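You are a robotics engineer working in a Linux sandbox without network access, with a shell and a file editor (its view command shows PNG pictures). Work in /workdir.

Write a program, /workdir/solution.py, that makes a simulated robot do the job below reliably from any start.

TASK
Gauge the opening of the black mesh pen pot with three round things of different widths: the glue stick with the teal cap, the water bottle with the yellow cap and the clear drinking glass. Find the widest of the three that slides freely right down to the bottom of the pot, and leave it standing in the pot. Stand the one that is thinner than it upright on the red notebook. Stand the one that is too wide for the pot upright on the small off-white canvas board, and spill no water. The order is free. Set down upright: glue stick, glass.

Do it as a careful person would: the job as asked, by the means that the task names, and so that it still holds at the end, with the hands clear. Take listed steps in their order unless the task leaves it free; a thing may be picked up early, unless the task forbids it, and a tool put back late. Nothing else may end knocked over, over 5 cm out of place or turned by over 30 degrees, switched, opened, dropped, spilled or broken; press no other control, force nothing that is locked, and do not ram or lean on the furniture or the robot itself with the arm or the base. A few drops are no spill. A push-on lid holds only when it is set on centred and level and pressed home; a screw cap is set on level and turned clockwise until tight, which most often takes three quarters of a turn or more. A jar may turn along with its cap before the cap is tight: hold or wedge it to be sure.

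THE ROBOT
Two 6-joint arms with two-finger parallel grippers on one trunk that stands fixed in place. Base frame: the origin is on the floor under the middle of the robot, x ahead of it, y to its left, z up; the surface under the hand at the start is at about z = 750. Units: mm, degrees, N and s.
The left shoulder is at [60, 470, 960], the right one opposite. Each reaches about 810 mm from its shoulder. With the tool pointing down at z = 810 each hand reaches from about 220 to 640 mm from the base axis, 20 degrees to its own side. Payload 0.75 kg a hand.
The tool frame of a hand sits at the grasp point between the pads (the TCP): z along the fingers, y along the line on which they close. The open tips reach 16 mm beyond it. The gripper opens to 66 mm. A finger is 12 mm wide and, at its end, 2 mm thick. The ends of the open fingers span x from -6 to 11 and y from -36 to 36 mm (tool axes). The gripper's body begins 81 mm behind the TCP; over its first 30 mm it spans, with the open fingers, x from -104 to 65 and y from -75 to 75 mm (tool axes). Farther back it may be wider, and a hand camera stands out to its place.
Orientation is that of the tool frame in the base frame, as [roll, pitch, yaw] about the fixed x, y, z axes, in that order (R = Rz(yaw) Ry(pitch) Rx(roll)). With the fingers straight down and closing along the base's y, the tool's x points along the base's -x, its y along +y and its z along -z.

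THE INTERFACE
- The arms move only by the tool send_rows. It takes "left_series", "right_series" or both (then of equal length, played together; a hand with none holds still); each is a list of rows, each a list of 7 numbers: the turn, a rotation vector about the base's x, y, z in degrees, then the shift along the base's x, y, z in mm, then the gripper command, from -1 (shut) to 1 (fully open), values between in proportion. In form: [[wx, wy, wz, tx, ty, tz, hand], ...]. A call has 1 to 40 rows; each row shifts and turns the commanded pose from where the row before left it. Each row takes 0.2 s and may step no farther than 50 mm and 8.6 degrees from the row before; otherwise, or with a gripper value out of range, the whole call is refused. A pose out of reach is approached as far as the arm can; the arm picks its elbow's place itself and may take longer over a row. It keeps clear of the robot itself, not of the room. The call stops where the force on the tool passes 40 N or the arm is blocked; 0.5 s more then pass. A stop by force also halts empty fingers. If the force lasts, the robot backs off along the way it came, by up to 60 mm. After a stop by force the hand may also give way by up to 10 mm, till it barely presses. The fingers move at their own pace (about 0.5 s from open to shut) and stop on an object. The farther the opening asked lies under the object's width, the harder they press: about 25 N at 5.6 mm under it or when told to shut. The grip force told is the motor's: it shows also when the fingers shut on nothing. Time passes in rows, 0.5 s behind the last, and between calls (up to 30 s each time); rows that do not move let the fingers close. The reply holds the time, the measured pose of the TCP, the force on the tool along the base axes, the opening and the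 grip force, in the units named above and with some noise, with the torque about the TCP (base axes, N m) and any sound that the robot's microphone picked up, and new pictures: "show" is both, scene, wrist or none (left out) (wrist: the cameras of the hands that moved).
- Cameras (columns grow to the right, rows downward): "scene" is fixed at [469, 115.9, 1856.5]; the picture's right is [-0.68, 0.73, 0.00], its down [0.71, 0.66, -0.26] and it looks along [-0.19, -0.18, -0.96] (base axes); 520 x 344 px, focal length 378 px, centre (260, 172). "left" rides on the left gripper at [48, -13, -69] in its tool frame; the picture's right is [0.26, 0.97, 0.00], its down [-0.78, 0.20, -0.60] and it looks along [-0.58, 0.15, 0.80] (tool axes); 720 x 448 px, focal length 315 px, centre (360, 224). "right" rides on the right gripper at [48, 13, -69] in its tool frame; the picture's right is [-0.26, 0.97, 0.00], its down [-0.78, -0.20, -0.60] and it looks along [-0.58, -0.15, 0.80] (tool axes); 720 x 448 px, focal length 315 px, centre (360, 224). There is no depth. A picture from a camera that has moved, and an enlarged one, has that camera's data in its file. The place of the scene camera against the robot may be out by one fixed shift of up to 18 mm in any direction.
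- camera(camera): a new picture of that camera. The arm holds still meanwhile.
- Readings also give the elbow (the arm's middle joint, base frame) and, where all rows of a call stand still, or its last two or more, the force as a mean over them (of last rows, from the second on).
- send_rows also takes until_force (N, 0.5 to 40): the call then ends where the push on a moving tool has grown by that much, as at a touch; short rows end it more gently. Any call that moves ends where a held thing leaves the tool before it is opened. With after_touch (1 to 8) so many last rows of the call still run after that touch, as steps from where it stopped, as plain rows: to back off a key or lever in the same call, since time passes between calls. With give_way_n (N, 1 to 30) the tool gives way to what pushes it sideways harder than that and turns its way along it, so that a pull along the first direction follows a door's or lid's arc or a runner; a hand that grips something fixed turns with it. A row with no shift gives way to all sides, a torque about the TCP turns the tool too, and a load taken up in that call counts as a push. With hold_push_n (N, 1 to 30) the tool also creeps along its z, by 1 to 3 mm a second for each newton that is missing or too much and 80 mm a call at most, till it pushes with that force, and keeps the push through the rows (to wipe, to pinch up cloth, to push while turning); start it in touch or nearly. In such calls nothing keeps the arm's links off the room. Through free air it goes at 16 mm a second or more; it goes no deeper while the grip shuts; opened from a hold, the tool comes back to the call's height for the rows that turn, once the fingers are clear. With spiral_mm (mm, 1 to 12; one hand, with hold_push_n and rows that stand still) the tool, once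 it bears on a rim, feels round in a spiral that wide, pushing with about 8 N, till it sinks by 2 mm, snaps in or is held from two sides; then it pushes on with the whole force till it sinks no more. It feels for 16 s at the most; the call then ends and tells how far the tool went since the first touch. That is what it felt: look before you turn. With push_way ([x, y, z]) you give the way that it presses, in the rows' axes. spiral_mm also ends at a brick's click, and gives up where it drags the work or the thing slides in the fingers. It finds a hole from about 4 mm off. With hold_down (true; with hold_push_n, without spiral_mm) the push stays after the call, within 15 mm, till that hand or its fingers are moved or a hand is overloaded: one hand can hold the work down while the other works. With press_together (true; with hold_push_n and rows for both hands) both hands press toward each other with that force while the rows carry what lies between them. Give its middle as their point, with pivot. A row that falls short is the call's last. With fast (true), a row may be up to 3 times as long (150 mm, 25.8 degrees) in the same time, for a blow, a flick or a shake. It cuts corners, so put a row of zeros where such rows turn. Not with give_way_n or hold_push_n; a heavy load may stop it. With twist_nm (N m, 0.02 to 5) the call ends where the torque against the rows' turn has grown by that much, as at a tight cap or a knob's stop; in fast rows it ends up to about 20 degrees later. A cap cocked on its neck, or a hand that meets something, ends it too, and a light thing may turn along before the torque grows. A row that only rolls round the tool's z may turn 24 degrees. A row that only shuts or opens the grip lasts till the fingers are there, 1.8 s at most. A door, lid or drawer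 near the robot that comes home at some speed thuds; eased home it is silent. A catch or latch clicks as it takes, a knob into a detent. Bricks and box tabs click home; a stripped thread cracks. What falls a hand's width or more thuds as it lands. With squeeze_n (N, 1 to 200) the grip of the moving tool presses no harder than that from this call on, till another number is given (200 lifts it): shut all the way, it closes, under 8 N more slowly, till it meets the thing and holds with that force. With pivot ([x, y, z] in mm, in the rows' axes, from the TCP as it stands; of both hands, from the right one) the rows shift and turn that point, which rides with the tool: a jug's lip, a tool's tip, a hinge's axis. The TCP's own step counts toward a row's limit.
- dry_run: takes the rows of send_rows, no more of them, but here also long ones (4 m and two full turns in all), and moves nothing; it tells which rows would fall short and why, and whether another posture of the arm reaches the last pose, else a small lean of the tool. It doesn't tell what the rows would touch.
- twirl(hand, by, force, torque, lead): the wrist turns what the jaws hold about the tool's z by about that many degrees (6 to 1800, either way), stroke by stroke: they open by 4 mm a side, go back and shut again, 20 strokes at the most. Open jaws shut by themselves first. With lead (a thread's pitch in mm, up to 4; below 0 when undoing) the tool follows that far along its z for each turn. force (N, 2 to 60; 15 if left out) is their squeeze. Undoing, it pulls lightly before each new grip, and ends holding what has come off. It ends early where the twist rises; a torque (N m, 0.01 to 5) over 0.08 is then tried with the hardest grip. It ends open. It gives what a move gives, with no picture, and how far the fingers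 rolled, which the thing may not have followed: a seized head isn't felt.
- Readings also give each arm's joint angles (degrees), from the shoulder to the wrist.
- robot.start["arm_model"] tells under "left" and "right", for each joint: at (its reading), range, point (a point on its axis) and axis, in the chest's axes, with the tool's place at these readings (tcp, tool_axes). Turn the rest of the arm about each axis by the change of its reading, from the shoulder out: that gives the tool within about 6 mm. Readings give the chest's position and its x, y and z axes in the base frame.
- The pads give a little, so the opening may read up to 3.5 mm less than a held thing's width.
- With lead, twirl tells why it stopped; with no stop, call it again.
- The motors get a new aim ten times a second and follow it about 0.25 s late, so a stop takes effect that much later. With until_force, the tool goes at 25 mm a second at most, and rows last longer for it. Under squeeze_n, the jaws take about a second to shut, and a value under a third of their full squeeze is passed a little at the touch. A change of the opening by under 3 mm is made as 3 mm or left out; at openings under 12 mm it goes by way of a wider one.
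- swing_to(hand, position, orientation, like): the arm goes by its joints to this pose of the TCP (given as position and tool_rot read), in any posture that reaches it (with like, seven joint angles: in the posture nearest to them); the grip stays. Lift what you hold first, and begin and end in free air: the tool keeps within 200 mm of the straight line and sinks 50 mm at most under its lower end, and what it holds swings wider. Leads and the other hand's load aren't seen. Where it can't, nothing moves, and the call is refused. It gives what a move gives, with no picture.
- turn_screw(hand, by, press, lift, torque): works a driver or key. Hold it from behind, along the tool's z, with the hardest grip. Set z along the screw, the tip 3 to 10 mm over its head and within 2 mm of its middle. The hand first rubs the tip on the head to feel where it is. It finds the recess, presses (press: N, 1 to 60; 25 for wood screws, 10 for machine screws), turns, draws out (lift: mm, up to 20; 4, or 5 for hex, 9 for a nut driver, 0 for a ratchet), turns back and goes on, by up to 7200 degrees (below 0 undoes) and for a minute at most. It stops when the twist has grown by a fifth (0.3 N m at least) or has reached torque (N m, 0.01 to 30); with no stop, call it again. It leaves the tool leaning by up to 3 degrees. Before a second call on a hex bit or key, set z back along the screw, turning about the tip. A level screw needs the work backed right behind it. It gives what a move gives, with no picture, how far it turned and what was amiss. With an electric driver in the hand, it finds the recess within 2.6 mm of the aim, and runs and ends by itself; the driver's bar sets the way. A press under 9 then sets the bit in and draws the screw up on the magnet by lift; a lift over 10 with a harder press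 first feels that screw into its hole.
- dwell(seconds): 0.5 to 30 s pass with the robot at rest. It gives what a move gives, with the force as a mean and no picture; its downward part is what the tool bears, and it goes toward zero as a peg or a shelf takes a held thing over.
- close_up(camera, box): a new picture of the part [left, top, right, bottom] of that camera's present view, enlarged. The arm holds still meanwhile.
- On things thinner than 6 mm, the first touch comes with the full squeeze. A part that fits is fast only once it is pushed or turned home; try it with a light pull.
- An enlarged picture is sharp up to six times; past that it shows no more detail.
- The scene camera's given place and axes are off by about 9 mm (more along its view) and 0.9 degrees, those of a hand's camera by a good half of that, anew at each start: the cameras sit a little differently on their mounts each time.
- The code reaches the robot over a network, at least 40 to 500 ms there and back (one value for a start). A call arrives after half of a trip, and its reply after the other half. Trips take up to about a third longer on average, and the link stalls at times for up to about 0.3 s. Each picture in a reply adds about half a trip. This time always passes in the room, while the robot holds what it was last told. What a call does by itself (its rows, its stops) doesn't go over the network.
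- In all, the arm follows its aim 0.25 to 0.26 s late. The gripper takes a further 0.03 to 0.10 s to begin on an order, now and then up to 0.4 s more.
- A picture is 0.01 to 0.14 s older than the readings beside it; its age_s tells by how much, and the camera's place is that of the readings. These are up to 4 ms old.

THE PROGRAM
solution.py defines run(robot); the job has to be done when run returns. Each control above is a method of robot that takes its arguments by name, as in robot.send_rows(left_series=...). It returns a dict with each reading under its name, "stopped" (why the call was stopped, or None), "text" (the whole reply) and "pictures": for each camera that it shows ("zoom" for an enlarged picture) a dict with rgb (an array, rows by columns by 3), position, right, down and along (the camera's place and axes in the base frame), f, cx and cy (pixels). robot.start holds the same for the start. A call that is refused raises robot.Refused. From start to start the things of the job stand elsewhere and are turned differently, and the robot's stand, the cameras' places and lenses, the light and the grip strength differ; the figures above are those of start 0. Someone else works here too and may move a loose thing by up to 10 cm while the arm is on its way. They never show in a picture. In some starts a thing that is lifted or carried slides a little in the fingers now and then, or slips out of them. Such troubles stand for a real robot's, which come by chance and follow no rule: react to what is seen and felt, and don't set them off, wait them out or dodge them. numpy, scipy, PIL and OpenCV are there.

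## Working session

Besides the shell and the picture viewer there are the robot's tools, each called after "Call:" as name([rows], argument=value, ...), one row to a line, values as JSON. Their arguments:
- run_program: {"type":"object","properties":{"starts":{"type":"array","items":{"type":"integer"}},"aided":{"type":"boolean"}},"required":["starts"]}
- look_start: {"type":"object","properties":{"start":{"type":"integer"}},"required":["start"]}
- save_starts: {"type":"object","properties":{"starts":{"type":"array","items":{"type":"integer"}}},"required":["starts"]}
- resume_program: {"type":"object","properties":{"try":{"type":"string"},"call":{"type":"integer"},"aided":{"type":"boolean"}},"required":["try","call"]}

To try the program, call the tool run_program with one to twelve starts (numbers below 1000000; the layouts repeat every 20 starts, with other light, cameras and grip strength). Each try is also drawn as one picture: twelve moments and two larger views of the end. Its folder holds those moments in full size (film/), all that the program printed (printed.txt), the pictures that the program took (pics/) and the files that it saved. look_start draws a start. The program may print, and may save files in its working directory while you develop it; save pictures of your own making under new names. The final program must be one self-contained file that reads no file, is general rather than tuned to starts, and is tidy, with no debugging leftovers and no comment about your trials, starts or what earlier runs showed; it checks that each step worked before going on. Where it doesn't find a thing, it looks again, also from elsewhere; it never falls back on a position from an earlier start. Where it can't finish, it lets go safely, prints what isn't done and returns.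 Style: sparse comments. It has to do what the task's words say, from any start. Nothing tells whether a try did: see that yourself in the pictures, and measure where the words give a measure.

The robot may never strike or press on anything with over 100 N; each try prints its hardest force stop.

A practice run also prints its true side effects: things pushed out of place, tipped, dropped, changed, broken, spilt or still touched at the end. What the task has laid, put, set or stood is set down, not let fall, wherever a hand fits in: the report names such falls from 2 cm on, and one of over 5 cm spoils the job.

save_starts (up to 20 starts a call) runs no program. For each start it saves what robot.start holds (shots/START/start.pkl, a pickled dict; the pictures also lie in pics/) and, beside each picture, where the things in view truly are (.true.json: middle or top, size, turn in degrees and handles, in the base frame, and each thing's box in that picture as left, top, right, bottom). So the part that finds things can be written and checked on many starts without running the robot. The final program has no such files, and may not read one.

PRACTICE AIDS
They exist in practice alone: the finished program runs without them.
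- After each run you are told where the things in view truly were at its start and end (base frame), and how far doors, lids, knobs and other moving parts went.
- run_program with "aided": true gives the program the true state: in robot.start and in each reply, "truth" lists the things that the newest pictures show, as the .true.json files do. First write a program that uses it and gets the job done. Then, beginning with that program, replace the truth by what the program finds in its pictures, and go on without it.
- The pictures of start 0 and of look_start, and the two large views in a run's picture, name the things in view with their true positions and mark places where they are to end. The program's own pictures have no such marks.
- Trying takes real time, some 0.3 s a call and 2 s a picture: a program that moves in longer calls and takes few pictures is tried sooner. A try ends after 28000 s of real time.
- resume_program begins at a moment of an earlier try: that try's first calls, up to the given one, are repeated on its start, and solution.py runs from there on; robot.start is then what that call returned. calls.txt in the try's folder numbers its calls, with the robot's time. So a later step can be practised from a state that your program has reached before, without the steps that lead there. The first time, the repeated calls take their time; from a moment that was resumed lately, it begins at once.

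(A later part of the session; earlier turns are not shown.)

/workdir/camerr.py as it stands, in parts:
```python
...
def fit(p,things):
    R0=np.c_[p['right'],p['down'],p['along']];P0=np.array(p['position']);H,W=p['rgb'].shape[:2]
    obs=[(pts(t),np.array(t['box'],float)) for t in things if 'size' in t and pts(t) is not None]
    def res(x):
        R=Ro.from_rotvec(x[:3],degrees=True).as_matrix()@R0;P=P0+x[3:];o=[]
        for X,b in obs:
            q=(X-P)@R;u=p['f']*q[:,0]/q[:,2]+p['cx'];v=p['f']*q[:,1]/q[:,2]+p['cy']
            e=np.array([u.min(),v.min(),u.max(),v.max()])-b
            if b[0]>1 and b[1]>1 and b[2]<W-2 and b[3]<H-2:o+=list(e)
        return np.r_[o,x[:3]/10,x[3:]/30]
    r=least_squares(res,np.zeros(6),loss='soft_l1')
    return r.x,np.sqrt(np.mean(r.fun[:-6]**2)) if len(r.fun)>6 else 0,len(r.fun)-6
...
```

View /workdir/v/a.png

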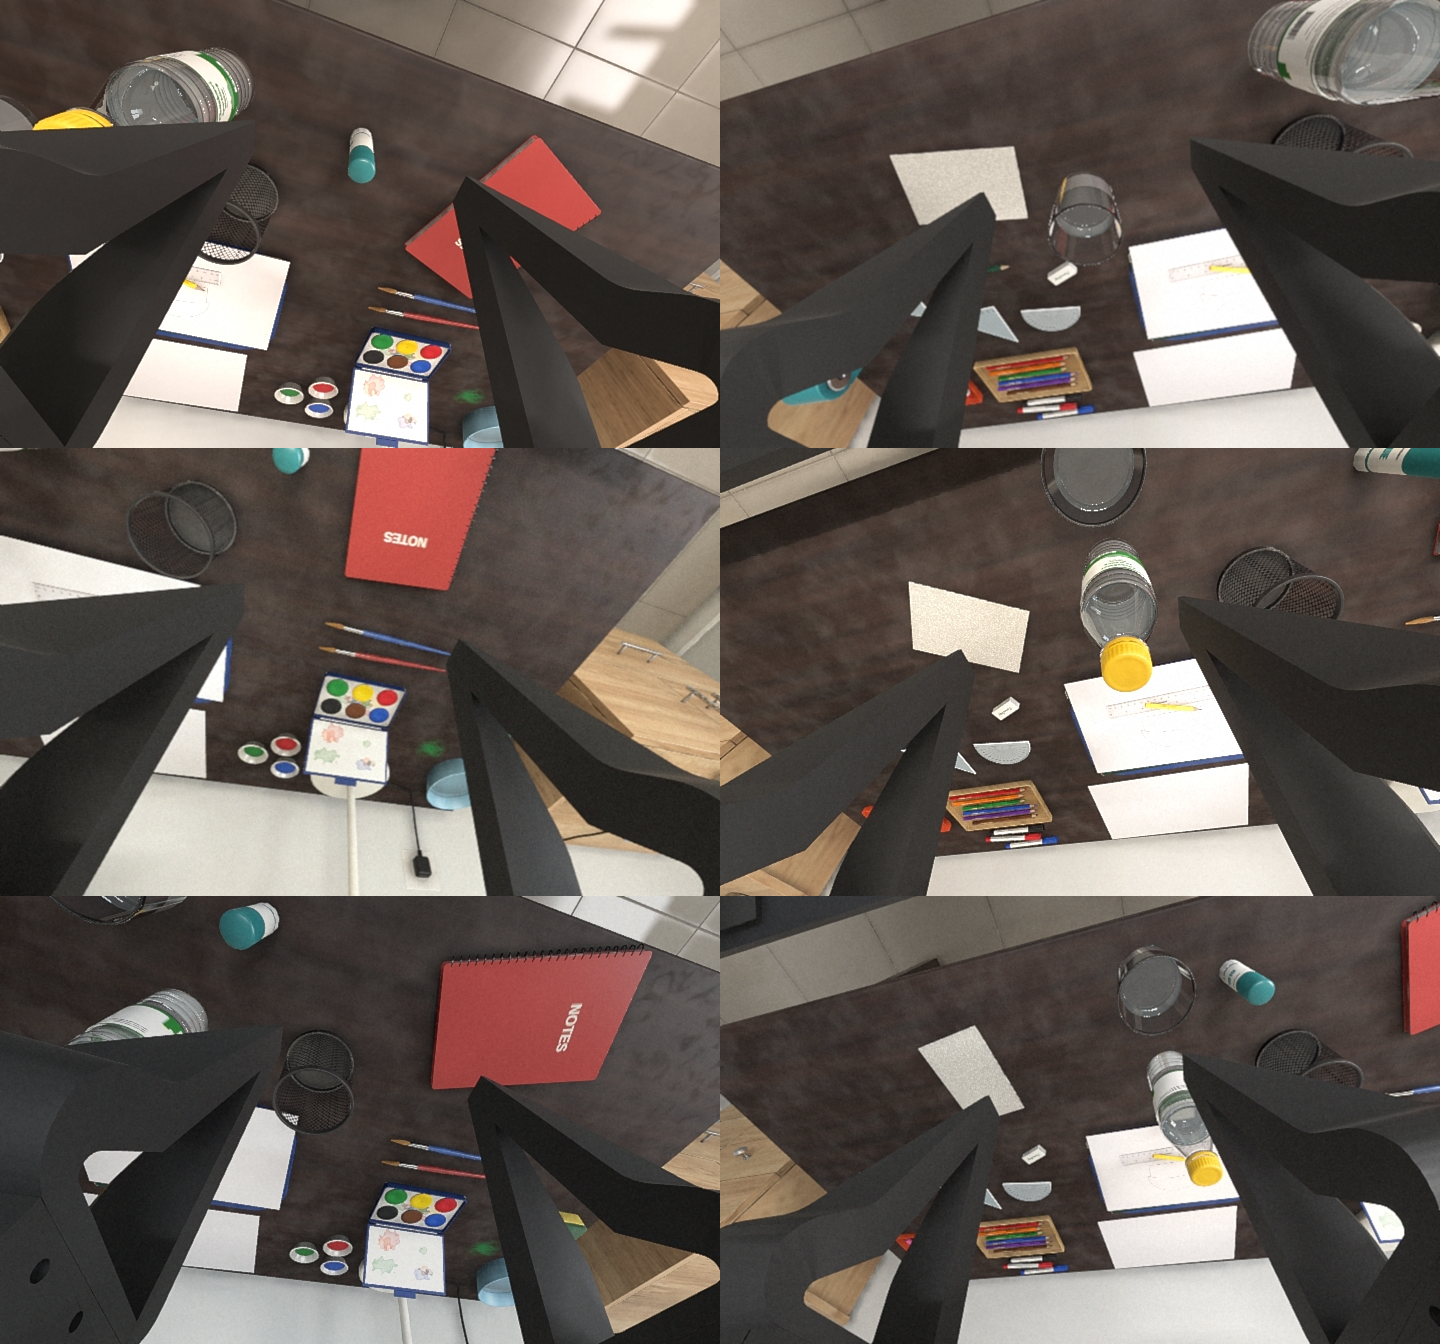

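```bash
cd /workdir; sed -i "s/if 'size' in t and pts/if 'size' in t and 'box' in t and pts/" camerr.py; python3 camerr.py; python3 - <<'E'
import pickle,numpy as np
from scipy.spatial.transform import Rotation as Ro
np.set_printoptions(precision=2,suppress=True)
for s in range(0,20,3):
    d=pickle.load(open(f'shots/{s}/start.pkl','rb'))
    for c in['left','right']:
        p=d['pictures'][c];R=Ro.from_euler('xyz',d[c+'_tool_rot'],degrees=True).as_matrix()
        print(s,c,R.T@(p['position']-d[c+'_position']),R.T@p['right'],R.T@p['along'])
E
```

```text
 0 | s   0.5  -0.1  -0.1   4.1 -10.9   3.6 e0.4 n20 | l  -2.4  -0.7   0.8 -19.4  -4.5  -1.4 e2.6 n12 | r  -1.1  -1.5   1.1 -18.9   7.2  -5.8 e0.6 n16
 1 | s   0.9  -0.4   0.2 -11.1  -6.1  -2.1 e0.8 n20 | l  -1.8   3.7   3.0   5.4   5.4  12.8 e14.4 n16 | r   6.8  15.6   2.1  91.2 -53.9  33.9 e14.5 n 8
 2 | s   1.8  -1.1   0.3 -28.6 -24.4  -7.3 e2.1 n20 | l  -0.9  -2.3   0.3  -3.6  -5.1  -5.9 e0.4 n 8 | r  -2.1  -2.0   4.9   0.6   2.6 -11.4 e4.5 n16
 3 | s  -0.1   0.9   0.6   4.9  -6.3  12.6 e1.3 n20 | l   1.4  -9.0   2.6 -75.8 -11.0 -17.9 e3.5 n12 | r  -1.7  -0.1   5.1 -10.3  -2.5   8.1 e10.6 n16
 4 | s   0.7  -0.4  -0.7  -5.1   9.2   1.8 e0.6 n20 | l   0.1   0.2   0.3   1.2   1.8  -4.9 e10.5 n12 | r   5.7   2.7   2.1  -3.0  -4.2   7.9 e15.5 n16
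 5 | s   0.3  -0.7   0.4   9.5 -11.5  -4.6 e0.7 n20 | l -11.2  -3.5 -10.5 -59.0 107.2  17.9 e10.2 n12 | r  -3.2  -4.0   3.0  -9.7  -0.5 -13.2 e14.4 n16
 6 | s   0.4   0.1  -0.3 -15.9  -9.3  13.6 e6.9 n20 | l   2.4  -0.8   1.4   2.3   3.2  -5.7 e0.0 n 4 | r  -1.1   0.9  -1.1   1.1   1.0  -4.5 e9.3 n12
 7 | s   0.7   0.2   0.3  -6.4 -12.9  -9.7 e0.6 n20 | l   0.0   0.0   0.0   0.0   0.0   0.0 e0.0 n 0 | r   1.4   0.7   1.6  -9.6   1.4   6.1 e2.8 n12
 8 | s  -0.7   1.3   0.2  -0.7  -4.1   4.2 e0.4 n16 | l  -1.4  -0.9  -0.9   3.8  -2.9   9.7 e0.5 n 8 | r  -1.0   1.5  -2.6   4.4  -2.6   4.0 e0.8 n 8
 9 | s   0.8   0.2  -0.4   5.9 -10.8  -1.9 e0.6 n16 | l  -1.2   1.8  -1.4  -3.8  17.6   4.6 e13.1 n16 | r  -1.3  -3.1   2.0   3.7  -9.4  -3.3 e0.0 n 4
10 | s   0.9  -0.1   0.7  -1.8  -4.2  -2.9 e1.3 n20 | l  -2.1   1.0   0.5 -15.5  12.6  10.7 e0.9 n 8 | r  -1.1  -3.2   0.2  -1.4   0.2   4.9 e0.1 n 4
11 | s  -0.5   0.3  -0.2  12.0  -3.4 -11.2 e0.3 n20 | l   2.3  -0.3  -0.5  -1.9  -6.5   3.5 e2.4 n16 | r   1.7   0.5   7.5   1.9 -20.3  15.8 e9.2 n 8
12 | s   0.5  -1.1   0.8  -5.4  -0.7 -15.2 e1.6 n16 | l   1.7  -1.5  -0.0   3.2  -2.8   1.7 e7.0 n12 | r  -2.2  -2.9   3.1  -4.7  -4.7  -0.7 e0.2 n 8
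13 | s   0.3  -0.1  -0.5  -5.1  -6.9 -17.0 e0.5 n16 | l   1.0  -3.9   1.4 -19.7   2.7  12.9 e4.6 n12 | r  -0.4  -4.7  -3.0 -22.4   1.8 -20.1 e10.8 n12
14 | s   0.4  -1.1  -0.1   2.1   0.7  15.2 e0.6 n20 | l  -1.0   3.4   1.6   3.7  -3.2  11.9 e1.3 n12 | r  -4.6 -33.6  -1.8 -138.0  15.7 -175.3 e45.5 n12
15 | s  -0.1  -0.2   0.1  -5.9  -6.9  -3.3 e2.1 n20 | l   2.1   0.8  -4.3  -6.8  -4.9   1.0 e6.5 n12 | r   9.3  -1.1  12.7 -61.5 -79.6  72.7 e5.6 n 8
16 | s   0.8   0.2   0.6  -8.5  -5.5   2.7 e1.3 n20 | l   0.7   2.1   0.6   4.8 -11.7   3.6 e2.0 n12 | r  -1.7  -0.9  -1.2 -13.3  15.7   7.8 e1.1 n 8
17 | s   0.7  -0.4  -1.0   5.0  -6.9  -3.4 e1.4 n20 | l   1.3  -0.1   1.3   2.0 -14.3   8.4 e0.8 n12 | r  -2.3  -0.9   1.2 -12.0   1.5   4.5 e7.7 n16
18 | s   0.9   0.3  -0.4  -2.3 -12.7  18.7 e0.7 n20 | l   1.1  -0.3   1.1  -0.3  -3.3   8.6 e0.7 n 8 | r   1.2  -1.3   1.1   0.7   4.7  -9.3 e4.3 n16
19 | s  -2.8   1.1  -0.7   7.1  37.2   2.4 e1.7 n16 | l  -1.7  -0.2   6.6   4.9  -2.5   7.1 e2.9 n 8 | r  -1.2   1.4  -0.2  -3.5   1.6   3.3 e9.1 n12
0 left [ 47.69 -11.85 -69.82] [0.25 0.97 0.  ] [-0.58  0.15  0.8 ]
0 right [ 47.49  12.95 -70.02] [-0.26  0.97  0.  ] [-0.58 -0.15  0.8 ]
3 left [ 47.06 -13.45 -69.72] [ 0.26  0.97 -0.  ] [-0.58  0.15  0.8 ]
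3 right [ 47.91  12.11 -69.68] [-0.25  0.97 -0.  ] [-0.58 -0.15  0.8 ]
6 left [ 48.59 -11.81 -70.15] [ 0.25  0.97 -0.  ] [-0.58  0.15  0.8 ]
6 right [ 47.79  13.04 -70.13] [-0.26  0.97 -0.  ] [-0.58 -0.15  0.8 ]
9 left [ 47.79 -11.48 -69.59] [0.26 0.97 0.  ] [-0.58  0.15  0.8 ]
9 right [ 47.29  13.17 -70.11] [-0.26  0.97 -0.  ] [-0.58 -0.15  0.8 ]
12 left [ 46.47 -12.02 -70.13] [0.26 0.97 0.  ] [-0.58  0.15  0.8 ]
12 right [ 47.31  12.49 -70.  ] [-0.26  0.97  0.  ] [-0.58 -0.15  0.8 ]
15 left [ 46.94 -13.65 -70.1 ] [ 0.25  0.97 -0.  ] [-0.58  0.15  0.8 ]
15 right [ 47.69  11.97 -70.  ] [-0.26  0.97 -0.  ] [-0.58 -0.15  0.8 ]
18 left [ 47.14 -13.29 -69.85] [0.26 0.97 0.  ] [-0.58  0.15  0.8 ]
18 right [ 48.19  12.08 -69.98] [-0.25  0.97  0.  ] [-0.58 -0.15  0.8 ]
```

```bash
cd /workdir; mkdir -p dev; cat > dev/kin.py <<'E'
import numpy as np, pickle
from scipy.spatial.transform import Rotation as Ro
def rv(v): return Ro.from_rotvec(v,degrees=True).as_matrix()
def vr(R): return Ro.from_matrix(R).as_rotvec(degrees=True)
def rpy(a): return Ro.from_euler('xyz',a,degrees=True).as_matrix()
class Kin:
    def __init__(s,start,h):
        m=start['arm_model'][h];s.C=np.array(start['chest axes']).T;s.c=np.array(start['chest position'])
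        s.idx=[0,1,3,4,5,6]
        s.at=np.array(m['at'])[s.idx];s.rng=np.array(m['range'])[s.idx]
        s.pt=np.array(m['point'])[s.idx]@s.C.T+s.c;s.ax=np.array(m['axis'])[s.idx]@s.C.T
        s.ax/=np.linalg.norm(s.ax,axis=1)[:,None]
        s.p=s.C@m['tcp']+s.c;s.R=Ro.from_matrix(s.C@np.array(m['tool_axes']).T).as_matrix()
    def fk(s,q,full=False):
        R=np.eye(3);t=np.zeros(3);P=[];A=[]
        for i in range(6):
            P.append(R@s.pt[i]+t);A.append(R@s.ax[i])
            Q=rv(s.ax[i]*(q[i]-s.at[i]));t=t+R@(s.pt[i]-Q@s.pt[i]);R=R@Q
        if full: return R@s.p+t,R@s.R,np.array(P),np.array(A)
        return R@s.p+t,R@s.R
    def ik(s,p,R,q):
        q=np.array(q,float)
        for _ in range(60):
            a,B,P,A=s.fk(q,True);e=np.r_[p-a,np.radians(vr(R@B.T))*200]
            if np.linalg.norm(e)<.2:break
            J=np.vstack([np.cross(A,a-P).T,A.T*200])
            d=np.degrees(np.linalg.solve(J.T@J+100*np.eye(6),J.T@e));d*=min(1,15/abs(d).max())
            q=np.clip(q+d,s.rng[:,0],s.rng[:,1])
        return q,np.linalg.norm(e)
def tool(az,tilt,roll=0):
    return rv([0,0,az])@rv([0,-tilt,0])@np.diag([-1.,1,-1])@rv([0,0,roll])
E
cat > dev/e1.py <<'E'
LOG=[]
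def run(robot):
    np.set_printoptions(precision=1,suppress=True)
    st=robot.start;LOG.append(st)
    cmd={h:[np.array(st[h+'_position']),rpy(st[h+'_tool_rot'])] for h in('left','right')}
    def go(h,p,R,g=1,show=None):
        p=np.array(p,float);d=p-cmd[h][0];w=vr(R@cmd[h][1].T)
        n=int(max(np.linalg.norm(d)/35,np.linalg.norm(w)/7))+1
        rows=[[*(w/n),*(d/n),g]]*n+[[0,0,0,0,0,0,g]]*2
        kw={h+'_series':[[float(x) for x in r] for r in rows]}
        if show:kw['show']=show
        r=robot.send_rows(**kw);cmd[h]=[p,R];LOG.append(r)
        print(h,r['time'],r['stopped'],'perr',r[h+'_position']-p,'rerr',vr(rpy(r[h+'_tool_rot'])@R.T),'F',r[h+'_force'],'q',r[h+'_joint angles'])
        return r
    r=go('left',[300,350,1100],tool(0,0),show='wrist');print(r['text']);print(r.keys())
    for h,sg in(('right',-1),('left',1)):
        for p,az,ti,ro in[([300,300,1100],0,0,0),([300,300,1100],-40,0,0),([300,300,1100],40,0,0),([400,380,1000],0,-20,0),([400,380,900],0,0,0),([400,380,900],-50,0,0),([400,380,900],-90,0,0),([420,300,1050],-30,20,0),([420,200,1060],-45,0,0),([350,100,1060],-45,0,0),([350,100,1060],0,-20,0),([350,100,1060],45,0,0),([450,100,1060],-45,30,0),([450,100,1060],-45,30,-60),([450,100,1060],-45,30,-120),([450,100,1060],-45,30,0),([300,450,1100],0,0,0)]:
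            go(h,np.array(p)*[1,sg,1],tool(az*sg,ti,ro*sg),show='wrist')
    r=robot.close_up(camera='scene',box=[130,86,390,258]);LOG.append(r);print(r['text'],{k:v for k,v in r['pictures']['zoom'].items() if k!='rgb'},r['pictures']['zoom']['rgb'].shape)
    r=robot.close_up(camera='left',box=[300,100,400,200]);LOG.append(r);print(r['text'],{k:v for k,v in r['pictures']['zoom'].items() if k!='rgb'},r['pictures']['zoom']['rgb'].shape)
    r=robot.dry_run(left_series=[[0,0,0,300,0,0,1]]);print(r)
    pickle.dump(LOG,open('log.pkl','wb'))
E
cat dev/kin.py dev/e1.py > solution.py
```

```text
(no output)
```

Call:
run_program(starts=[0], aided=true)

```text
start 0: the program ran to its end; ended at 104 s after 38 calls; force stops 0; side effects: none; picture: runs/002_start0/film.png
truly, at the start (base frame, mm): glue stick middle [527.0, 86.0, 798.0], turned 151.0 degrees; notebook middle [434.0, 262.0, 756.0], turned 57.0 degrees; water bottle middle [551.0, -213.0, 856.0], turned -4.0 degrees; pen pot middle [412.0, -69.0, 799.0], turned -174.0 degrees; brush water glass middle [424.0, -257.0, 796.0], turned 7.0 degrees; small canvas board middle [380.0, -470.0, 751.0], turned -35.0 degrees; lid middle [551.0, -213.0, 960.0], turned -4.0 degrees
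truly, at the end (base frame, mm): glue stick middle [527.0, 86.0, 798.0], turned 151.0 degrees; notebook middle [434.0, 262.0, 756.0], turned 57.0 degrees; water bottle middle [551.0, -213.0, 856.0], turned -4.0 degrees; pen pot middle [412.0, -69.0, 799.0], turned -174.0 degrees; brush water glass middle [424.0, -257.0, 796.0], turned 7.0 degrees; small canvas board middle [380.0, -470.0, 751.0], turned -35.0 degrees; lid middle [551.0, -213.0, 960.0], turned -4.0 degrees
truly, parts that move: lamp shade turns from -50 (shut) to 50 (open) degrees: -0 at the start, -0 to -0 on the way, -0 at the end
1.9  -0.3 -12.4] rerr [0.8 0.9 0. ] F [6.5, -4.7, -2.2] q [43.0, 16.6, 0.0, 74.9, 1.2, 59.7, 57.7]
left 94.4 None perr [ 0.4  1.3 -9.9] rerr [2.  0.6 0.4] F [-5.0, 6.7, -8.8] q [43.4, 16.6, 0.0, 74.3, -0.3, 60.9, 118.6]
left 99.3 None perr [-0.9  0.  -8.4] rerr [ 0.5  1.8 -0.7] F [-3.2, 2.4, -5.7] q [42.7, 16.5, 0.0, 74.2, 2.7, 61.0, -3.6]
left 102.8 None perr [ 1.6 -1.   5.8] rerr [-1.2  0.2  0. ] F [11.3, -2.2, 5.9] q [4.0, -21.4, 0.0, 102.9, 1.2, 98.7, 4.1]
2.00 times; it has an f, cx and cy of its own {'position': array([ 469. ,  115.9, 1856.5]), 'right': array([-0.7,  0.7,  0. ]), 'down': array([ 0.7,  0.7, -0.3]), 'along': array([-0.2, -0.2, -1. ]), 'f': 756.7, 'cx': 260.0, 'cy': 172.0, 'age_s': 0.042} (344, 520, 3)
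4.48 times; it has an f, cx and cy of its own {'position': array([ 254.2,  438.8, 1176. ]), 'right': array([-0.3,  1. , -0. ]), 'down': array([0.8, 0.2, 0.6]), 'along': array([ 0.6,  0.1, -0.8]), 'f': 1411.6, 'cx': 404.8, 'cy': 555.5, 'age_s': 0.051} (448, 720, 3)
{'stopped': None, 'text': 'left hand would fall short: row 1 (row 1: the arm is stretched; short by 40.0 mm and 0.0 degrees; no clear posture reaches the last pose from here; it does with the tool turned by [0.0, -30.0, 1.0] degrees about the base axes)', 'left hand would fall short': 'row 1 (row 1: the arm is stretched; short by 40.0 mm and 0.0 degrees; no clear posture reaches the last pose from here; it does with the tool turned by [0.0, -30.0, 1.0] degrees about the base axes)', 'truth': [{'name': 'glue stick', 'centre': [527.0, 86.0, 798.0], 'size': [25.0, 24.0, 97.0], 'yaw': 151.0, 'tilt': 0, 'foot_top_z': [750.0, 847.0]}, {'name': 'notebook', 'centre': [434.0, 262.0, 756.0], 'size': [155.0, 210.0, 13.0], 'yaw': 57.0, 'tilt': 0, 'foot_top_z': [750.0, 763.0]}, {'name': 'water bottle', 'centre': [551.0, -213.0, 856.0], 'size': [64.0, 64.0, 213.0], 'yaw': -4.0, 'tilt': 0, 'foot_top_z': [750.0, 963.0]}, {'name': 'pen pot', 'centre': [412.0, -69.0, 799.0], 'size': [80.0, 80.0, 98.0], 'yaw': -174.0, 'tilt': 0, 'foot_top_z': [750.0, 848.0]}, {'name': 'brush water glass', 'centre': [424.0, -257.0, 796.0], 'size': [80.0, 78.0, 92.0], 'yaw': 7.0, 'tilt': 0, 'foot_top_z': [750.0, 842.0]}, {'name': 'small canvas board', 'centre': [380.0, -470.0, 751.0], 'size': [150.0, 100.0, 3.0], 'yaw': -35.0, 'tilt': 0, 'foot_top_z': [750.0, 753.0]}, {'name': 'lid', 'centre': [551.0, -213.0, 960.0], 'size': [32.0, 32.0, 13.0], 'yaw': -4.0, 'tilt': 0, 'foot_top_z': [953.0, 966.0]}], 'pictures': {}}
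```

```bash
cd /workdir; ls runs runs/002_start0; ls runs/002_start0/pics | head -8; cut -c1-170 runs/002_start0/printed.txt | head -52
```

```text
runs:
002_start0

runs/002_start0:
calls.txt
film
film.png
log.pkl
pics
printed.txt
solution.py
000_left.json
000_left.png
000_right.json
000_right.png
000_scene.json
000_scene.png
001_left.json
001_left.png
left 2.9 None perr [ 3.7 -1.7  3.9] rerr [-0.3  0.3  0. ] F [11.4, -7.4, 5.7] q [26.3, -15.9, 0.0, 98.4, 0.4, 97.6, 26.3]
time: 2.9
left_position: [303.7, 348.3, 1103.9]
left_tool_rot: [-179.7, -0.3, 180.0]
left_force: [11.4, -7.4, 5.7]
left_mean force: [10.78, -6.44, 6.33]
left_torque: [-0.03, -0.38, 0.06]
left_opening: 65.9
left_grip_force: 0.1
left_joint angles: [26.3, -15.9, 0.0, 98.4, 0.4, 97.6, 26.3]
left_elbow: [38.0, 481.2, 1265.0]
right_position: [313.8, -276.8, 1142.8]
right_tool_rot: [-179.7, -0.4, 179.9]
right_force: [0.0, 0.0, 1.1]
right_mean force: [0.77, 0.85, 1.04]
right_torque: [-0.12, 0.01, -0.01]
right_opening: 65.9
right_grip_force: 0.2
right_joint angles: [37.3, -5.4, 0.0, 80.3, 0.0, 105.7, 37.3]
right_elbow: [85.0, -451.0, 1264.0]
left joints allow a turn about the tool's z of: [200.0, -150.0]
chest position: [0.1, 0.0, 959.8]
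chest axes: [[1.0, 0.0, 0.0], [0.0, 1.0, 0.0], [0.0, 0.0, 1.0]]
dict_keys(['stopped', 'text', 'time', 'left_position', 'left_tool_rot', 'left_force', 'left_mean force', 'left_torque', 'left_opening', 'left_grip_force', 'left_joint ang
right 4.6 None perr [ 0.4  0.1 -1.2] rerr [-0.4  0.8  0.1] F [9.4, 7.3, 7.2] q [35.2, -11.3, 0.0, 95.1, 0.1, 97.2, 35.1]
right 7.0 None perr [ 0.1  0.7 -1.9] rerr [-0.1  0.9  0.2] F [7.4, 6.9, 6.9] q [35.1, -11.4, 0.0, 95.3, 0.4, 96.9, -5.1]
right 10.8 None perr [ 0.8  0.4 -2.2] rerr [-0.8  0.1  0.2] F [5.9, 1.9, 2.3] q [35.7, -11.5, 0.0, 95.4, -0.6, 96.7, 75.3]
right 13.5 None perr [-3.5 -1.6  1. ] rerr [ 0.4 -0.  -0.1] F [-13.4, -1.7, -4.8] q [12.1, 11.6, 0.0, 88.6, 4.6, 99.3, 12.2]
right 15.4 None perr [-2.7 -2.9 -4.8] rerr [ 0.2  1.2 -0.2] F [12.9, 1.6, -1.4] q [14.2, 7.0, 0.0, 114.2, 0.6, 59.9, 14.0]
right 18.3 None perr [-4.  -1.2 -4.7] rerr [0.4 1.5 0.2] F [1.4, 0.4, -4.6] q [14.4, 7.0, 0.0, 114.2, 0.9, 60.1, -36.3]
right 20.9 None perr [-5.4 -1.4 -3.5] rerr [0.4 2.  0.2] F [-5.6, -0.6, -4.2] q [14.3, 7.0, 0.0, 114.0, 1.0, 60.8, -76.5]
right 24.0 None perr [ -0.9  -1.7 -12.6] rerr [-0.3  1.8  0. ] F [1.1, -1.0, -7.4] q [23.8, -4.3, 0.0, 101.3, 2.9, 65.0, -7.0]
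right 26.1 None perr [-1.8 -2.7 -1. ] rerr [ 0.4  0.5 -0.1] F [-13.9, -11.0, -8.1] q [36.4, 18.0, 0.0, 65.9, 0.6, 96.3, -8.4]
right 28.3 None perr [-0.8 -0.7 -2.2] rerr [0.1 0.4 0.2] F [-8.3, -12.0, -5.1] q [51.7, 23.2, 0.0, 58.1, 0.5, 98.8, 6.6]
right 31.2 None perr [-2.1 -0.8 -1.4] rerr [-0.1 -0.4 -0.1] F [-16.5, -16.8, -10.7] q [46.1, 35.4, 0.0, 39.7, 15.9, 117.9, 52.0]
right 34.1 None perr [  1.9   0.6 -14.6] rerr [-2.2  0.9  0.3] F [14.5, 17.2, 6.5] q [52.0, 25.3, 0.0, 57.2, -0.6, 99.8, 96.7]
right 38.2 None perr [ -1.3   2.4 -16.9] rerr [-1.1  1.6  0.4] F [11.8, 12.3, 3.8] q [43.3, 17.0, 0.0, 74.9, 1.5, 60.1, -2.5]
right 41.4 None perr [ -0.3   0.1 -17.5] rerr [-1.4  1.3  0. ] F [5.7, 4.8, -0.7] q [43.2, 16.7, 0.0, 75.4, 0.9, 59.7, 57.9]
right 44.5 None perr [ -0.7  -1.3 -13.7] rerr [-2.1  1.  -0. ] F [-3.6, -3.1, -5.6] q [43.5, 16.7, 0.0, 74.7, 0.0, 60.7, 118.3]
right 49.4 None perr [ -1.8   0.6 -15.8] rerr [-0.8  1.8  0.2] F [0.6, 1.9, -2.5] q [43.0, 16.6, 0.0, 75.4, 1.9, 59.9, -2.6]
right 52.9 None perr [ 0.8  1.5 -0.7] rerr [0.6 0.2 0.1] F [10.4, 2.1, 4.8] q [4.6, -21.6, 0.0, 104.3, 0.7, 97.5, 4.5]
left 54.6 None perr [-2.7  3.3  6.1] rerr [-0.5  0.2  0. ] F [-8.1, 7.0, -8.0] q [34.7, -12.6, 0.0, 95.0, 0.6, 97.6, 34.7]
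left 57.1 None perr [-2.   1.9  5.9] rerr [-0.6  0.7  0. ] F [-11.0, 6.2, -9.6] q [34.6, -12.2, 0.0, 94.6, 0.9, 97.9, -5.3]
left 60.9 None perr [-0.4  0.5  5.9] rerr [-0.  -0.4 -0.3] F [-4.5, 2.3, -6.1] q [35.4, -12.2, 0.0, 94.5, -0.1, 97.3, 75.0]
left 63.6 None perr [-4.2  0.4  5.4] rerr [-0.8  0.1  0.4] F [-16.4, 2.8, -6.2] q [12.0, 11.4, 0.0, 88.1, 5.1, 100.0, 12.3]
left 65.5 None perr [-2.9  2.8 -1.2] rerr [-0.7  1.3 -0.1] F [15.6, -3.2, -1.6] q [14.0, 6.6, 0.0, 114.0, 1.1, 60.5, 13.3]
left 68.4 None perr [-4.2  1.3  1.6] rerr [-0.8  1.9  0. ] F [0.7, -0.3, -0.8] q [14.0, 6.6, 0.0, 113.4, 1.4, 61.8, -36.7]
left 70.9 None perr [-3.4  1.9  4.1] rerr [-0.4  2.2  0.4] F [-10.3, 4.1, -3.0] q [14.1, 6.6, 0.0, 112.8, 1.0, 62.6, -76.0]
left 74.0 None perr [-0.5  1.1 -7. ] rerr [-0.3  2.4 -0.2] F [0.9, 0.9, -8.1] q [23.4, -4.1, 0.0, 100.0, 3.7, 66.4, -7.6]
left 76.1 None perr [-1.2  2.1  5.5] rerr [-0.7  1.1  0.1] F [-16.9, 11.9, -10.9] q [36.2, 18.6, 0.0, 63.8, 1.2, 98.1, -8.5]
left 78.2 None perr [-0.5  2.1  4.7] rerr [-0.5  1.1 -0.1] F [-14.0, 17.9, -11.2] q [51.3, 23.4, 0.0, 56.6, 1.1, 100.4, 6.3]
left 81.1 None perr [-0.5  0.2  4.2] rerr [-0.2 -0.1  0.1] F [-8.6, 8.9, -3.5] q [45.9, 36.5, 0.0, 36.7, 16.5, 119.7, 52.5]
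```

View /workdir/runs/002_start0/film.png

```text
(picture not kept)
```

```bash
cd /workdir; cat > dev/sfm.py <<'E'
import sys,pickle,numpy as np,cv2
sys.path.insert(0,'dev')
from kin import *
np.set_printoptions(precision=1,suppress=True,linewidth=170)
def load(path):
    L=pickle.load(open(path,'rb'));V=[]
    for r in L:
        for c,p in r['pictures'].items():
            if c in('left','right'):
                R=Ro.from_matrix(np.c_[p['right'],p['down'],p['along']]).as_matrix()
                V.append(dict(h=c,rgb=p['rgb'],R=R,P=np.array(p['position'],float),f=p['f'],c=np.array([p['cx'],p['cy']]),r=r))
    return L,V
def feats(v):
    g=cv2.cvtColor(v['rgb'],cv2.COLOR_RGB2GRAY).astype(np.float32)
    g=np.log(cv2.GaussianBlur(g,(0,0),.6)+12);g=g-cv2.GaussianBlur(g,(0,0),12)
    g=np.clip(128+110*np.tanh(g*3),0,255).astype(np.uint8)
    k,d=cv2.SIFT_create(2500,contrastThreshold=.02).detectAndCompute(g,None)
    d=np.sqrt(d/d.sum(1,keepdims=True))
    v['uv']=np.array([p.pt for p in k])+.25;v['d']=d;v['n']=(v['uv']-v['c'])/v['f']
def onplane(v,z=755):
    d=np.c_[v['n'],np.ones(len(v['n']))]@v['R'].T
    t=(z-v['P'][2])/np.minimum(d[:,2],-.05)
    return v['P']+d*t[:,None]
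def match(a,b):
    S=a['d']@b['d'].T;j=S.argmax(1);i=np.arange(len(j));s1=S[i,j];back=S.argmax(0);S[i,j]=-1;s2=S.max(1)
    ok=(back[j]==i)&(np.sqrt(2-2*s1.clip(max=1))<.8*np.sqrt(2-2*s2.clip(max=1)))
    i,j=i[ok],j[ok]
    ok=(np.linalg.norm(onplane(a)[i]-onplane(b)[j],axis=1)<150)&(np.linalg.norm(a['uv'][i]-b['uv'][j],axis=1)>3)
    i,j=i[ok],j[ok]
    if len(i)<12:return []
    H,m=cv2.findHomography(a['uv'][i],b['uv'][j],cv2.RANSAC,3.)
    if H is None or m.sum()<12:return []
    m=m.ravel()>0
    return list(zip(i[m],j[m]))
def skew(v):
    S=np.zeros(v.shape[:-1]+(3,3));S[...,0,1]=-v[...,2];S[...,0,2]=v[...,1];S[...,1,0]=v[...,2];S[...,1,2]=-v[...,0];S[...,2,0]=-v[...,1];S[...,2,1]=v[...,0];return S
def solve(V):
    for v in V:feats(v)
    par={}
    def find(x):
        while par.setdefault(x,x)!=x:par[x]=par[par[x]];x=par[x]
        return x
    for a in range(len(V)):
        for b in range(a):
            for i,j in match(V[a],V[b]):par[find((a,i))]=find((b,j))
    T={}
    for x in list(par):T.setdefault(find(x),[]).append(x)
    T=[t for t in T.values() if len(set(a for a,_ in t))==len(t) and len(t)>2]
    ci=np.array([a for t in T for a,_ in t]);pi=np.array([k for k,t in enumerate(T) for _ in t]);n=np.array([V[a]['n'][i] for t in T for a,i in t])
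    pl=[onplane(v) for v in V];X=np.array([np.mean([pl[a][i] for a,i in t],0) for t in T])
    R=np.array([v['R'] for v in V]);P=np.array([v['P'] for v in V]);R0=R.copy();P0=P.copy();N=len(V);M=len(X);f=V[0]['f']
    for it in range(40):
        d=X[pi]-P[ci];q=np.einsum('nji,nj->ni',R[ci],d);e=(q[:,:2]/q[:,2:]-n)*f
        D=np.zeros((len(q),2,3));D[:,0,0]=D[:,1,1]=f/q[:,2];D[:,:,2]=-f*q[:,:2]/q[:,2:]**2
        JX=D@R[ci].transpose(0,2,1);JC=np.concatenate([JX@skew(d),-JX],2)
        sc=max(1,30*.7**it);w=1/(1+(e**2).sum(1)/sc**2)/.5**2
        A=np.zeros((N,6,6));B=np.zeros((M,3,3));W=np.zeros((N,M,6,3));ga=np.zeros((N,6));gb=np.zeros((M,3))
        np.add.at(A,ci,w[:,None,None]*JC.transpose(0,2,1)@JC);np.add.at(B,pi,w[:,None,None]*JX.transpose(0,2,1)@JX)
        W[ci,pi]=w[:,None,None]*JC.transpose(0,2,1)@JX
        np.add.at(ga,ci,-w[:,None]*np.einsum('nij,ni->nj',JC,e));np.add.at(gb,pi,-w[:,None]*np.einsum('nij,ni->nj',JX,e))
        pw=np.r_[[1/.1**2]*3,[1/15**2]*3];A+=np.diag(pw);ga-=pw*np.c_[Ro.from_matrix(R@R0.transpose(0,2,1)).as_rotvec(),P-P0]
        dz=X[:,2]-750;wz=1/(1+(dz/max(1.5,sc))**2)/4;B[:,2,2]+=wz;gb[:,2]-=wz*dz;B+=np.eye(3)*1e-4
        Bi=np.linalg.inv(B);Y=(W@Bi).transpose(0,2,1,3).reshape(6*N,3*M);Wf=W.transpose(0,2,1,3).reshape(6*N,3*M)
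        S=-Y@Wf.T
        for k in range(N):S[6*k:6*k+6,6*k:6*k+6]+=A[k]
        dc=np.linalg.solve(S,ga.ravel()-Y@gb.ravel());dx=np.einsum('nij,nj->ni',Bi,gb-(Wf.T@dc).reshape(M,3));dc=dc.reshape(N,6)
        R=Ro.from_rotvec(dc[:,:3]).as_matrix()@R;P=P+dc[:,3:];X=X+dx
    print('pts',M,'med err',np.median(np.linalg.norm(e,axis=1)),'z hist',np.histogram(X[:,2],np.arange(736,790,3))[0])
    for k,v in enumerate(V):v['Rt']=R[k];v['Pt']=P[k];v['cnt']=((ci==k)&(np.linalg.norm(e,axis=1)<2)).sum()
    return X
def ortho(v,z=750,key='t',box=(200,800,-600,600),s=1.):
    x,y=np.meshgrid(np.arange(box[0],box[1],s),np.arange(box[2],box[3],s),indexing='ij')
    q=(np.stack([x,y,np.full_like(x,z)],-1)-v['P'+key])@v['R'+key];q[...,2]=np.maximum(q[...,2],1)
    return cv2.remap(v['rgb'],(v['f']*q[...,0]/q[...,2]+v['c'][0]-.5).astype(np.float32),(v['f']*q[...,1]/q[...,2]+v['c'][1]-.5).astype(np.float32),cv2.INTER_LINEAR)
if __name__=='__main__':
    L,V=load(sys.argv[1]+'/log.pkl');X=solve(V)
    for v in V:
        h=v['h'];Rt=rpy(v['r'][h+'_tool_rot']);dR=v['Rt']@v['R'].T;tcp=v['Pt']+dR@(v['r'][h+'_position']-v['P'])
        print(h[0],v['cnt'],np.array(v['r'][h+'_joint angles'])[[0,1,3,4,5,6]].round(),'rot',vr(dR),'in tool',Rt.T@vr(dR),'tcp',tcp-v['r'][h+'_position'])
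    pickle.dump((L[0],V),open(sys.argv[1]+'/sfm.pkl','wb'))
    O=np.array([ortho(v,s=1.) for v in V]).astype(np.float32);O[O.sum(-1)==0]=np.nan
    cv2.imwrite('v/a.png',np.nan_to_num(np.nanpercentile(O[:,::1,::1],70,axis=0) if 0 else np.nanmedian(O,axis=0))[...,::-1].astype(np.uint8))
E
time python3 dev/sfm.py runs/002_start0 2>&1 | grep -v -i warn
```

```text
pts 1695 med err 0.41017040423216844 z hist [  4  11  46 151 916 213 101  58  92  25  19   9   2   5   2   4   7]
r 458 [ 37.  -5.  80.   0. 106.  37.] rot [-0.9 -0.   1.2] in tool [ 0.9 -0.  -1.2] tcp [-0.1  8.2 -8.3]
l 170 [ 61.  22.  59.   0. 100.  61.] rot [-2.5  0.9 -0.3] in tool [2.5 0.9 0.3] tcp [-2.1 -4.6 -1.8]
l 281 [ 26. -16.  98.   0.  98.  26.] rot [-2.2 -0.4 -0.2] in tool [ 2.2 -0.4  0.2] tcp [  0.4 -10.3  -3.1]
r 466 [ 35. -11.  95.   0.  97.  35.] rot [-1.  -0.1  1.3] in tool [ 1.  -0.1 -1.3] tcp [-0.4  8.  -7.6]
r 401 [ 35. -11.  95.   0.  97.  -5.] rot [-1.3 -0.4  1.3] in tool [ 1.3  0.6 -1.3] tcp [-0.5  1.3 -7.3]
r 322 [ 36. -12.  95.  -1.  97.  75.] rot [-0.5  0.   1.3] in tool [ 0.4 -0.3 -1.3] tcp [ 4.2 13.4 -7.4]
r 247 [12. 12. 89.  5. 99. 12.] rot [-0.7  0.2  1.5] in tool [ 1.2  0.2 -1.2] tcp [-3.1  7.1 -3.7]
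r 170 [ 14.   7. 114.   1.  60.  14.] rot [-0.9  0.2  1.9] in tool [ 0.9  0.2 -1.9] tcp [-4.2  6.9 -4.1]
r 67 [ 14.   7. 114.   1.  60. -36.] rot [-1.1 -0.1  2. ] in tool [ 0.8  0.9 -2. ] tcp [-3.2 -2.3 -3.1]
r 33 [ 14.   7. 114.   1.  61. -76.] rot [-1.  -0.8  1.9] in tool [ 0.8  1.1 -1.9] tcp [ 2.2 -7.2 -4.7]
r 240 [ 24.  -4. 101.   3.  65.  -7.] rot [-1.6 -0.3  1.4] in tool [ 1.1  0.5 -1.8] tcp [-2.5  2.4 -9.4]
r 342 [36. 18. 66.  1. 96. -8.] rot [-1.3 -0.5  1.3] in tool [ 1.3  0.6 -1.3] tcp [-2.  -1.2 -7.7]
r 281 [52. 23. 58.  0. 99.  7.] rot [-1.2 -0.6  1.3] in tool [ 1.3  0.4 -1.3] tcp [-1.5 -1.2 -8. ]
r 145 [ 46.  35.  40.  16. 118.  52.] rot [-0.5 -0.1  1. ] in tool [ 0.8 -0.1 -0.8] tcp [-1.9  6.4 -6.7]
r 179 [ 52.  25.  57.  -1. 100.  97.] rot [-0.3 -0.2  1.3] in tool [ 0.  -0.4 -1.3] tcp [ 3.1 11.4 -9.2]
r 167 [43. 17. 75.  2. 60. -2.] rot [-1.8 -1.   1.1] in tool [ 1.2  0.6 -1.8] tcp [ -3.1  -0.3 -11.5]
r 221 [43. 17. 75.  1. 60. 58.] rot [-1.2 -0.5  1.5] in tool [ 0.6 -0.1 -1.9] tcp [-1.9  8.5 -8.5]
r 180 [ 44.  17.  75.   0.  61. 118.] rot [-0.5 -0.8  1.6] in tool [-0.2  0.  -1.9] tcp [ 6.5 12.  -4.4]
r 179 [43. 17. 75.  2. 60. -3.] rot [-1.7 -0.9  1.1] in tool [ 1.1  0.6 -1.8] tcp [ -2.9  -0.3 -11.4]
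r 358 [  5. -22. 104.   1.  98.   4.] rot [-1.1  0.3  1.3] in tool [ 1.1  0.4 -1.3] tcp [-0.6  8.2 -6.5]
l 274 [ 35. -13.  95.   1.  98.  35.] rot [-2.3 -0.1 -0.2] in tool [ 2.3 -0.   0.2] tcp [-0.1 -9.6 -2.1]
l 280 [ 35. -12.  95.   1.  98.  -5.] rot [-2.3  0.1 -0.2] in tool [ 1.9 -1.4  0.2] tcp [ 2.6 -5.9 -3.1]
l 141 [ 35. -12.  94.  -0.  97.  75.] rot [-2.1 -0.2 -0.2] in tool [1.7 1.2 0.2] tcp [ -0.  -15.3  -3. ]
l 178 [ 12.  11.  88.   5. 100.  12.] rot [-2.1 -0.9  0.5] in tool [ 2.1 -0.9  0.3] tcp [ 0.5 -9.1 -1.5]
l 124 [ 14.   7. 114.   1.  60.  13.] rot [-1.8 -1.   0.8] in tool [ 1.8 -1.  -0.7] tcp [-0.5 -8.8 -0.9]
l 72 [ 14.   7. 113.   1.  62. -37.] rot [-1.8 -0.7  0.7] in tool [ 0.7 -1.9 -0.7] tcp [ 3.8 -4.2 -1.6]
l 36 [ 14.   7. 113.   1.  63. -76.] rot [-2.  -0.4  0.7] in tool [-0.4 -2.  -0.6] tcp [ 9.1 -3.9 -2.7]
l 164 [ 23.  -4. 100.   4.  66.  -8.] rot [-2.1 -0.5  0.1] in tool [ 1.5 -1.5 -0.6] tcp [ 0.9 -4.4 -3.6]
l 213 [36. 19. 64.  1. 98. -8.] rot [-2.4  0.2 -0.2] in tool [ 1.8 -1.5  0.2] tcp [ 1.6 -3.  -3.3]
l 178 [ 51.  23.  57.   1. 100.   6.] rot [-2.3  0.8 -0.2] in tool [ 2.2 -1.1  0.3] tcp [ 1.6 -1.9 -2.3]
l 98 [ 46.  36.  37.  16. 120.  52.] rot [-2.6  0.9 -0. ] in tool [2.5 0.9 0.9] tcp [ 0.7 -4.8  2.9]
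l 120 [ 52.  25.  56.  -0. 100.  97.] rot [-2.1  0.5 -0.2] in tool [1.1 1.8 0.2] tcp [ -1.2 -12.6  -2.3]
l 140 [43. 17. 74.  2. 61. -3.] rot [-2.1  0.3  0. ] in tool [ 1.4 -1.3 -0.8] tcp [ 1.  -1.4 -3.3]
l 133 [43. 17. 75.  1. 60. 58.] rot [-2.1  0.1  0.1] in tool [ 1.9  0.4 -0.9] tcp [-2.6 -6.6 -1.7]
l 113 [ 43.  17.  74.  -0.  61. 119.] rot [-1.8  0.   0.1] in tool [ 0.6  1.5 -0.7] tcp [  0.7 -12.2   0.2]
l 130 [43. 16. 74.  3. 61. -4.] rot [-2.   0.2  0.1] in tool [ 1.3 -1.3 -0.8] tcp [ 0.3 -2.3 -3.3]
l 213 [  4. -21. 103.   1.  99.   4.] rot [-1.8 -1.1 -0.2] in tool [ 1.8 -1.1  0.2] tcp [  1.8 -10.2  -2.7]
real	0m19.306s
user	0m29.482s
sys	0m2.979s
```

View /workdir/v/a.png

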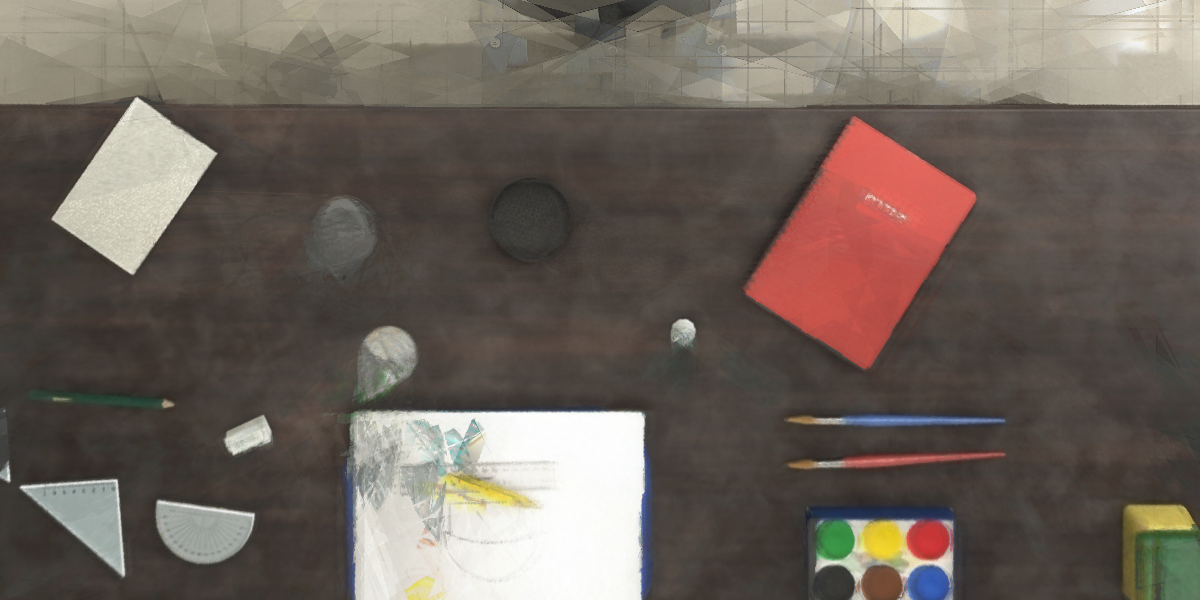

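```bash
cd /workdir; cat > dev/fitm.py <<'E'
import sys,pickle,numpy as np
sys.path.insert(0,'dev')
from kin import *
from scipy.optimize import least_squares
np.set_printoptions(precision=2,suppress=True,linewidth=170)
st,V=pickle.load(open(sys.argv[1]+'/sfm.pkl','rb'))
V=[v for v in V if v['cnt']>60]
for h in('left','right'):
    K=Kin(st,h);W=[v for v in V if v['h']==h]
    for v in W:
        q=np.array(v['r'][h+'_joint angles'])[K.idx];v['fk']=K.fk(q,True);v['q']=q
    print(h,'fk-read',np.abs([v['fk'][0]-v['r'][h+'_position'] for v in W]).max(0), 'mount',np.std([rpy(v['r'][h+'_tool_rot']).T@(v['P']-v['r'][h+'_position']) for v in W],0))
    def design(v,mode):
        p,R,P,A=v['fk'];c=v['P'];cols=[]
        for i in range(6):cols.append(np.r_[A[i],np.radians(np.cross(A[i],c-P[i]))])
        for i in range(3):cols.append(np.r_[R[:,i],0,0,0])
        for i in range(3):cols.append(np.r_[0,0,0,R[:,i]])
        for i in range(3):cols.append(np.r_[0,0,0,np.eye(3)[i]])
        for i in range(3):cols.append(np.r_[np.eye(3)[i],np.radians(np.cross(np.eye(3)[i],c-P[0]))])
        cols.append(np.r_[0,0,0,(c-[400,0,750])/100])
        sig=[2]*6+[.6]*3+[5]*3+[8]*3+[.3]*3+[1]
        if mode:
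            for i in(1,2,3,4):
                tau=np.dot(np.cross(A[i],(P[4]+p)/2-P[i]),[0,0,-1])/300;cols.append(cols[i]*tau);sig.append(1)
        return np.array(cols).T,np.array(sig)
    for mode in(0,1):
        A=np.vstack([design(v,mode)[0] for v in W]);sig=design(W[0],mode)[1];b=np.concatenate([np.r_[vr(v['Rt']@v['R'].T),v['Pt']-v['P']] for v in W]);w=np.tile([10,10,10,1.5,1.5,1.5],len(W))
        x=np.linalg.lstsq(np.vstack([A*w[:,None],np.diag(1/sig)]),np.r_[b*w,np.zeros(len(sig))],rcond=None)[0]
        print(' dq',x[:6],'mrot',x[6:9],'mt',x[9:12],'base',x[12:18],'scale',x[18],'sag',x[19:]);e=(A@x-b).reshape(-1,6);print('  rms',e.std(0),'max',abs(e).max(0))
E
python3 dev/fitm.py runs/002_start0
```

```text
left fk-read [0.74 0.41 0.85] mount [0.52 0.28 0.14]
 dq [-0.44 -0.38  0.04  1.54 -1.26 -0.49] mrot [ 0.21 -0.12 -0.02] mt [ 7.46  1.91 -2.47] base [ 2.18 -2.96  0.44  0.08  0.52  0.01] scale -1.2358177362231293 sag []
  rms [0.1  0.11 0.04 0.57 0.84 0.77] max [0.22 0.41 0.11 1.43 1.95 2.43]
 dq [-0.44 -0.3   0.03  1.53 -1.27 -0.49] mrot [ 0.21 -0.12 -0.02] mt [ 7.47  1.95 -2.34] base [ 2.15 -2.93  0.53  0.09  0.51  0.01] scale -1.2267240964593442 sag [-0.04 -0.01 -1.66  0.32]
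  rms [0.09 0.1  0.04 0.58 0.86 0.73] max [0.22 0.36 0.11 1.67 1.96 2.26]
right fk-read [0.52 0.51 0.56] mount [0.36 0.34 0.19]
 dq [ 0.17  0.72  0.25 -0.84 -0.89 -1.14] mrot [ 0.26  0.62 -0.11] mt [9.14 4.01 0.05] base [ 3.88 -0.74  3.22  0.   -0.27  0.  ] scale -1.4504022572536306 sag []
  rms [0.06 0.04 0.05 0.31 0.46 0.39] max [0.19 0.11 0.16 0.74 1.35 1.01]
 dq [ 0.16  0.75  0.17 -0.83 -0.89 -1.14] mrot [ 0.26  0.62 -0.11] mt [9.12 4.02 0.11] base [ 3.82 -0.73  3.29 -0.   -0.27  0.  ] scale -1.4402519058641385 sag [-0.02  0.08  0.36 -0.05]
  rms [0.06 0.04 0.05 0.31 0.45 0.39] max [0.19 0.12 0.16 0.74 1.34 0.99]
```

```bash
cd /workdir; cat > dev/e2.py <<'E'
from PIL import Image
def run(robot):
    st=robot.start;p=st['pictures']['scene'];T={t['name']:t for t in st['truth']};out=[]
    robot.send_rows(left_series=[[0,0,0,0,30,5,1]]*10,right_series=[[0,0,0,-5,-25,15,1]]*10)
    for n,dz,hw in(('water bottle',75,70),('water bottle',-50,90),('pen pot',0,110),('brush water glass',0,110),('glue stick',0,110)):
        q=(np.array(T[n]['centre'])+[0,0,dz]-p['position'])@np.c_[p['right'],p['down'],p['along']]
        u,v=p['f']*q[:2]/q[2]+[p['cx'],p['cy']];w=p['f']*hw/q[2]
        r=robot.close_up(camera='scene',box=[u-w,v-w*.66,u+w,v+w*.66]);out.append(r['pictures']['zoom'])
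    im=Image.new('RGB',(1560,688))
    for i,z in enumerate(out):im.paste(Image.fromarray(z['rgb']),(i%3*520,i//3*344))
    im.save('z.png');pickle.dump(out,open('z.pkl','wb'))
E
cat dev/kin.py dev/e2.py > solution.py
```

```text
(no output)
```

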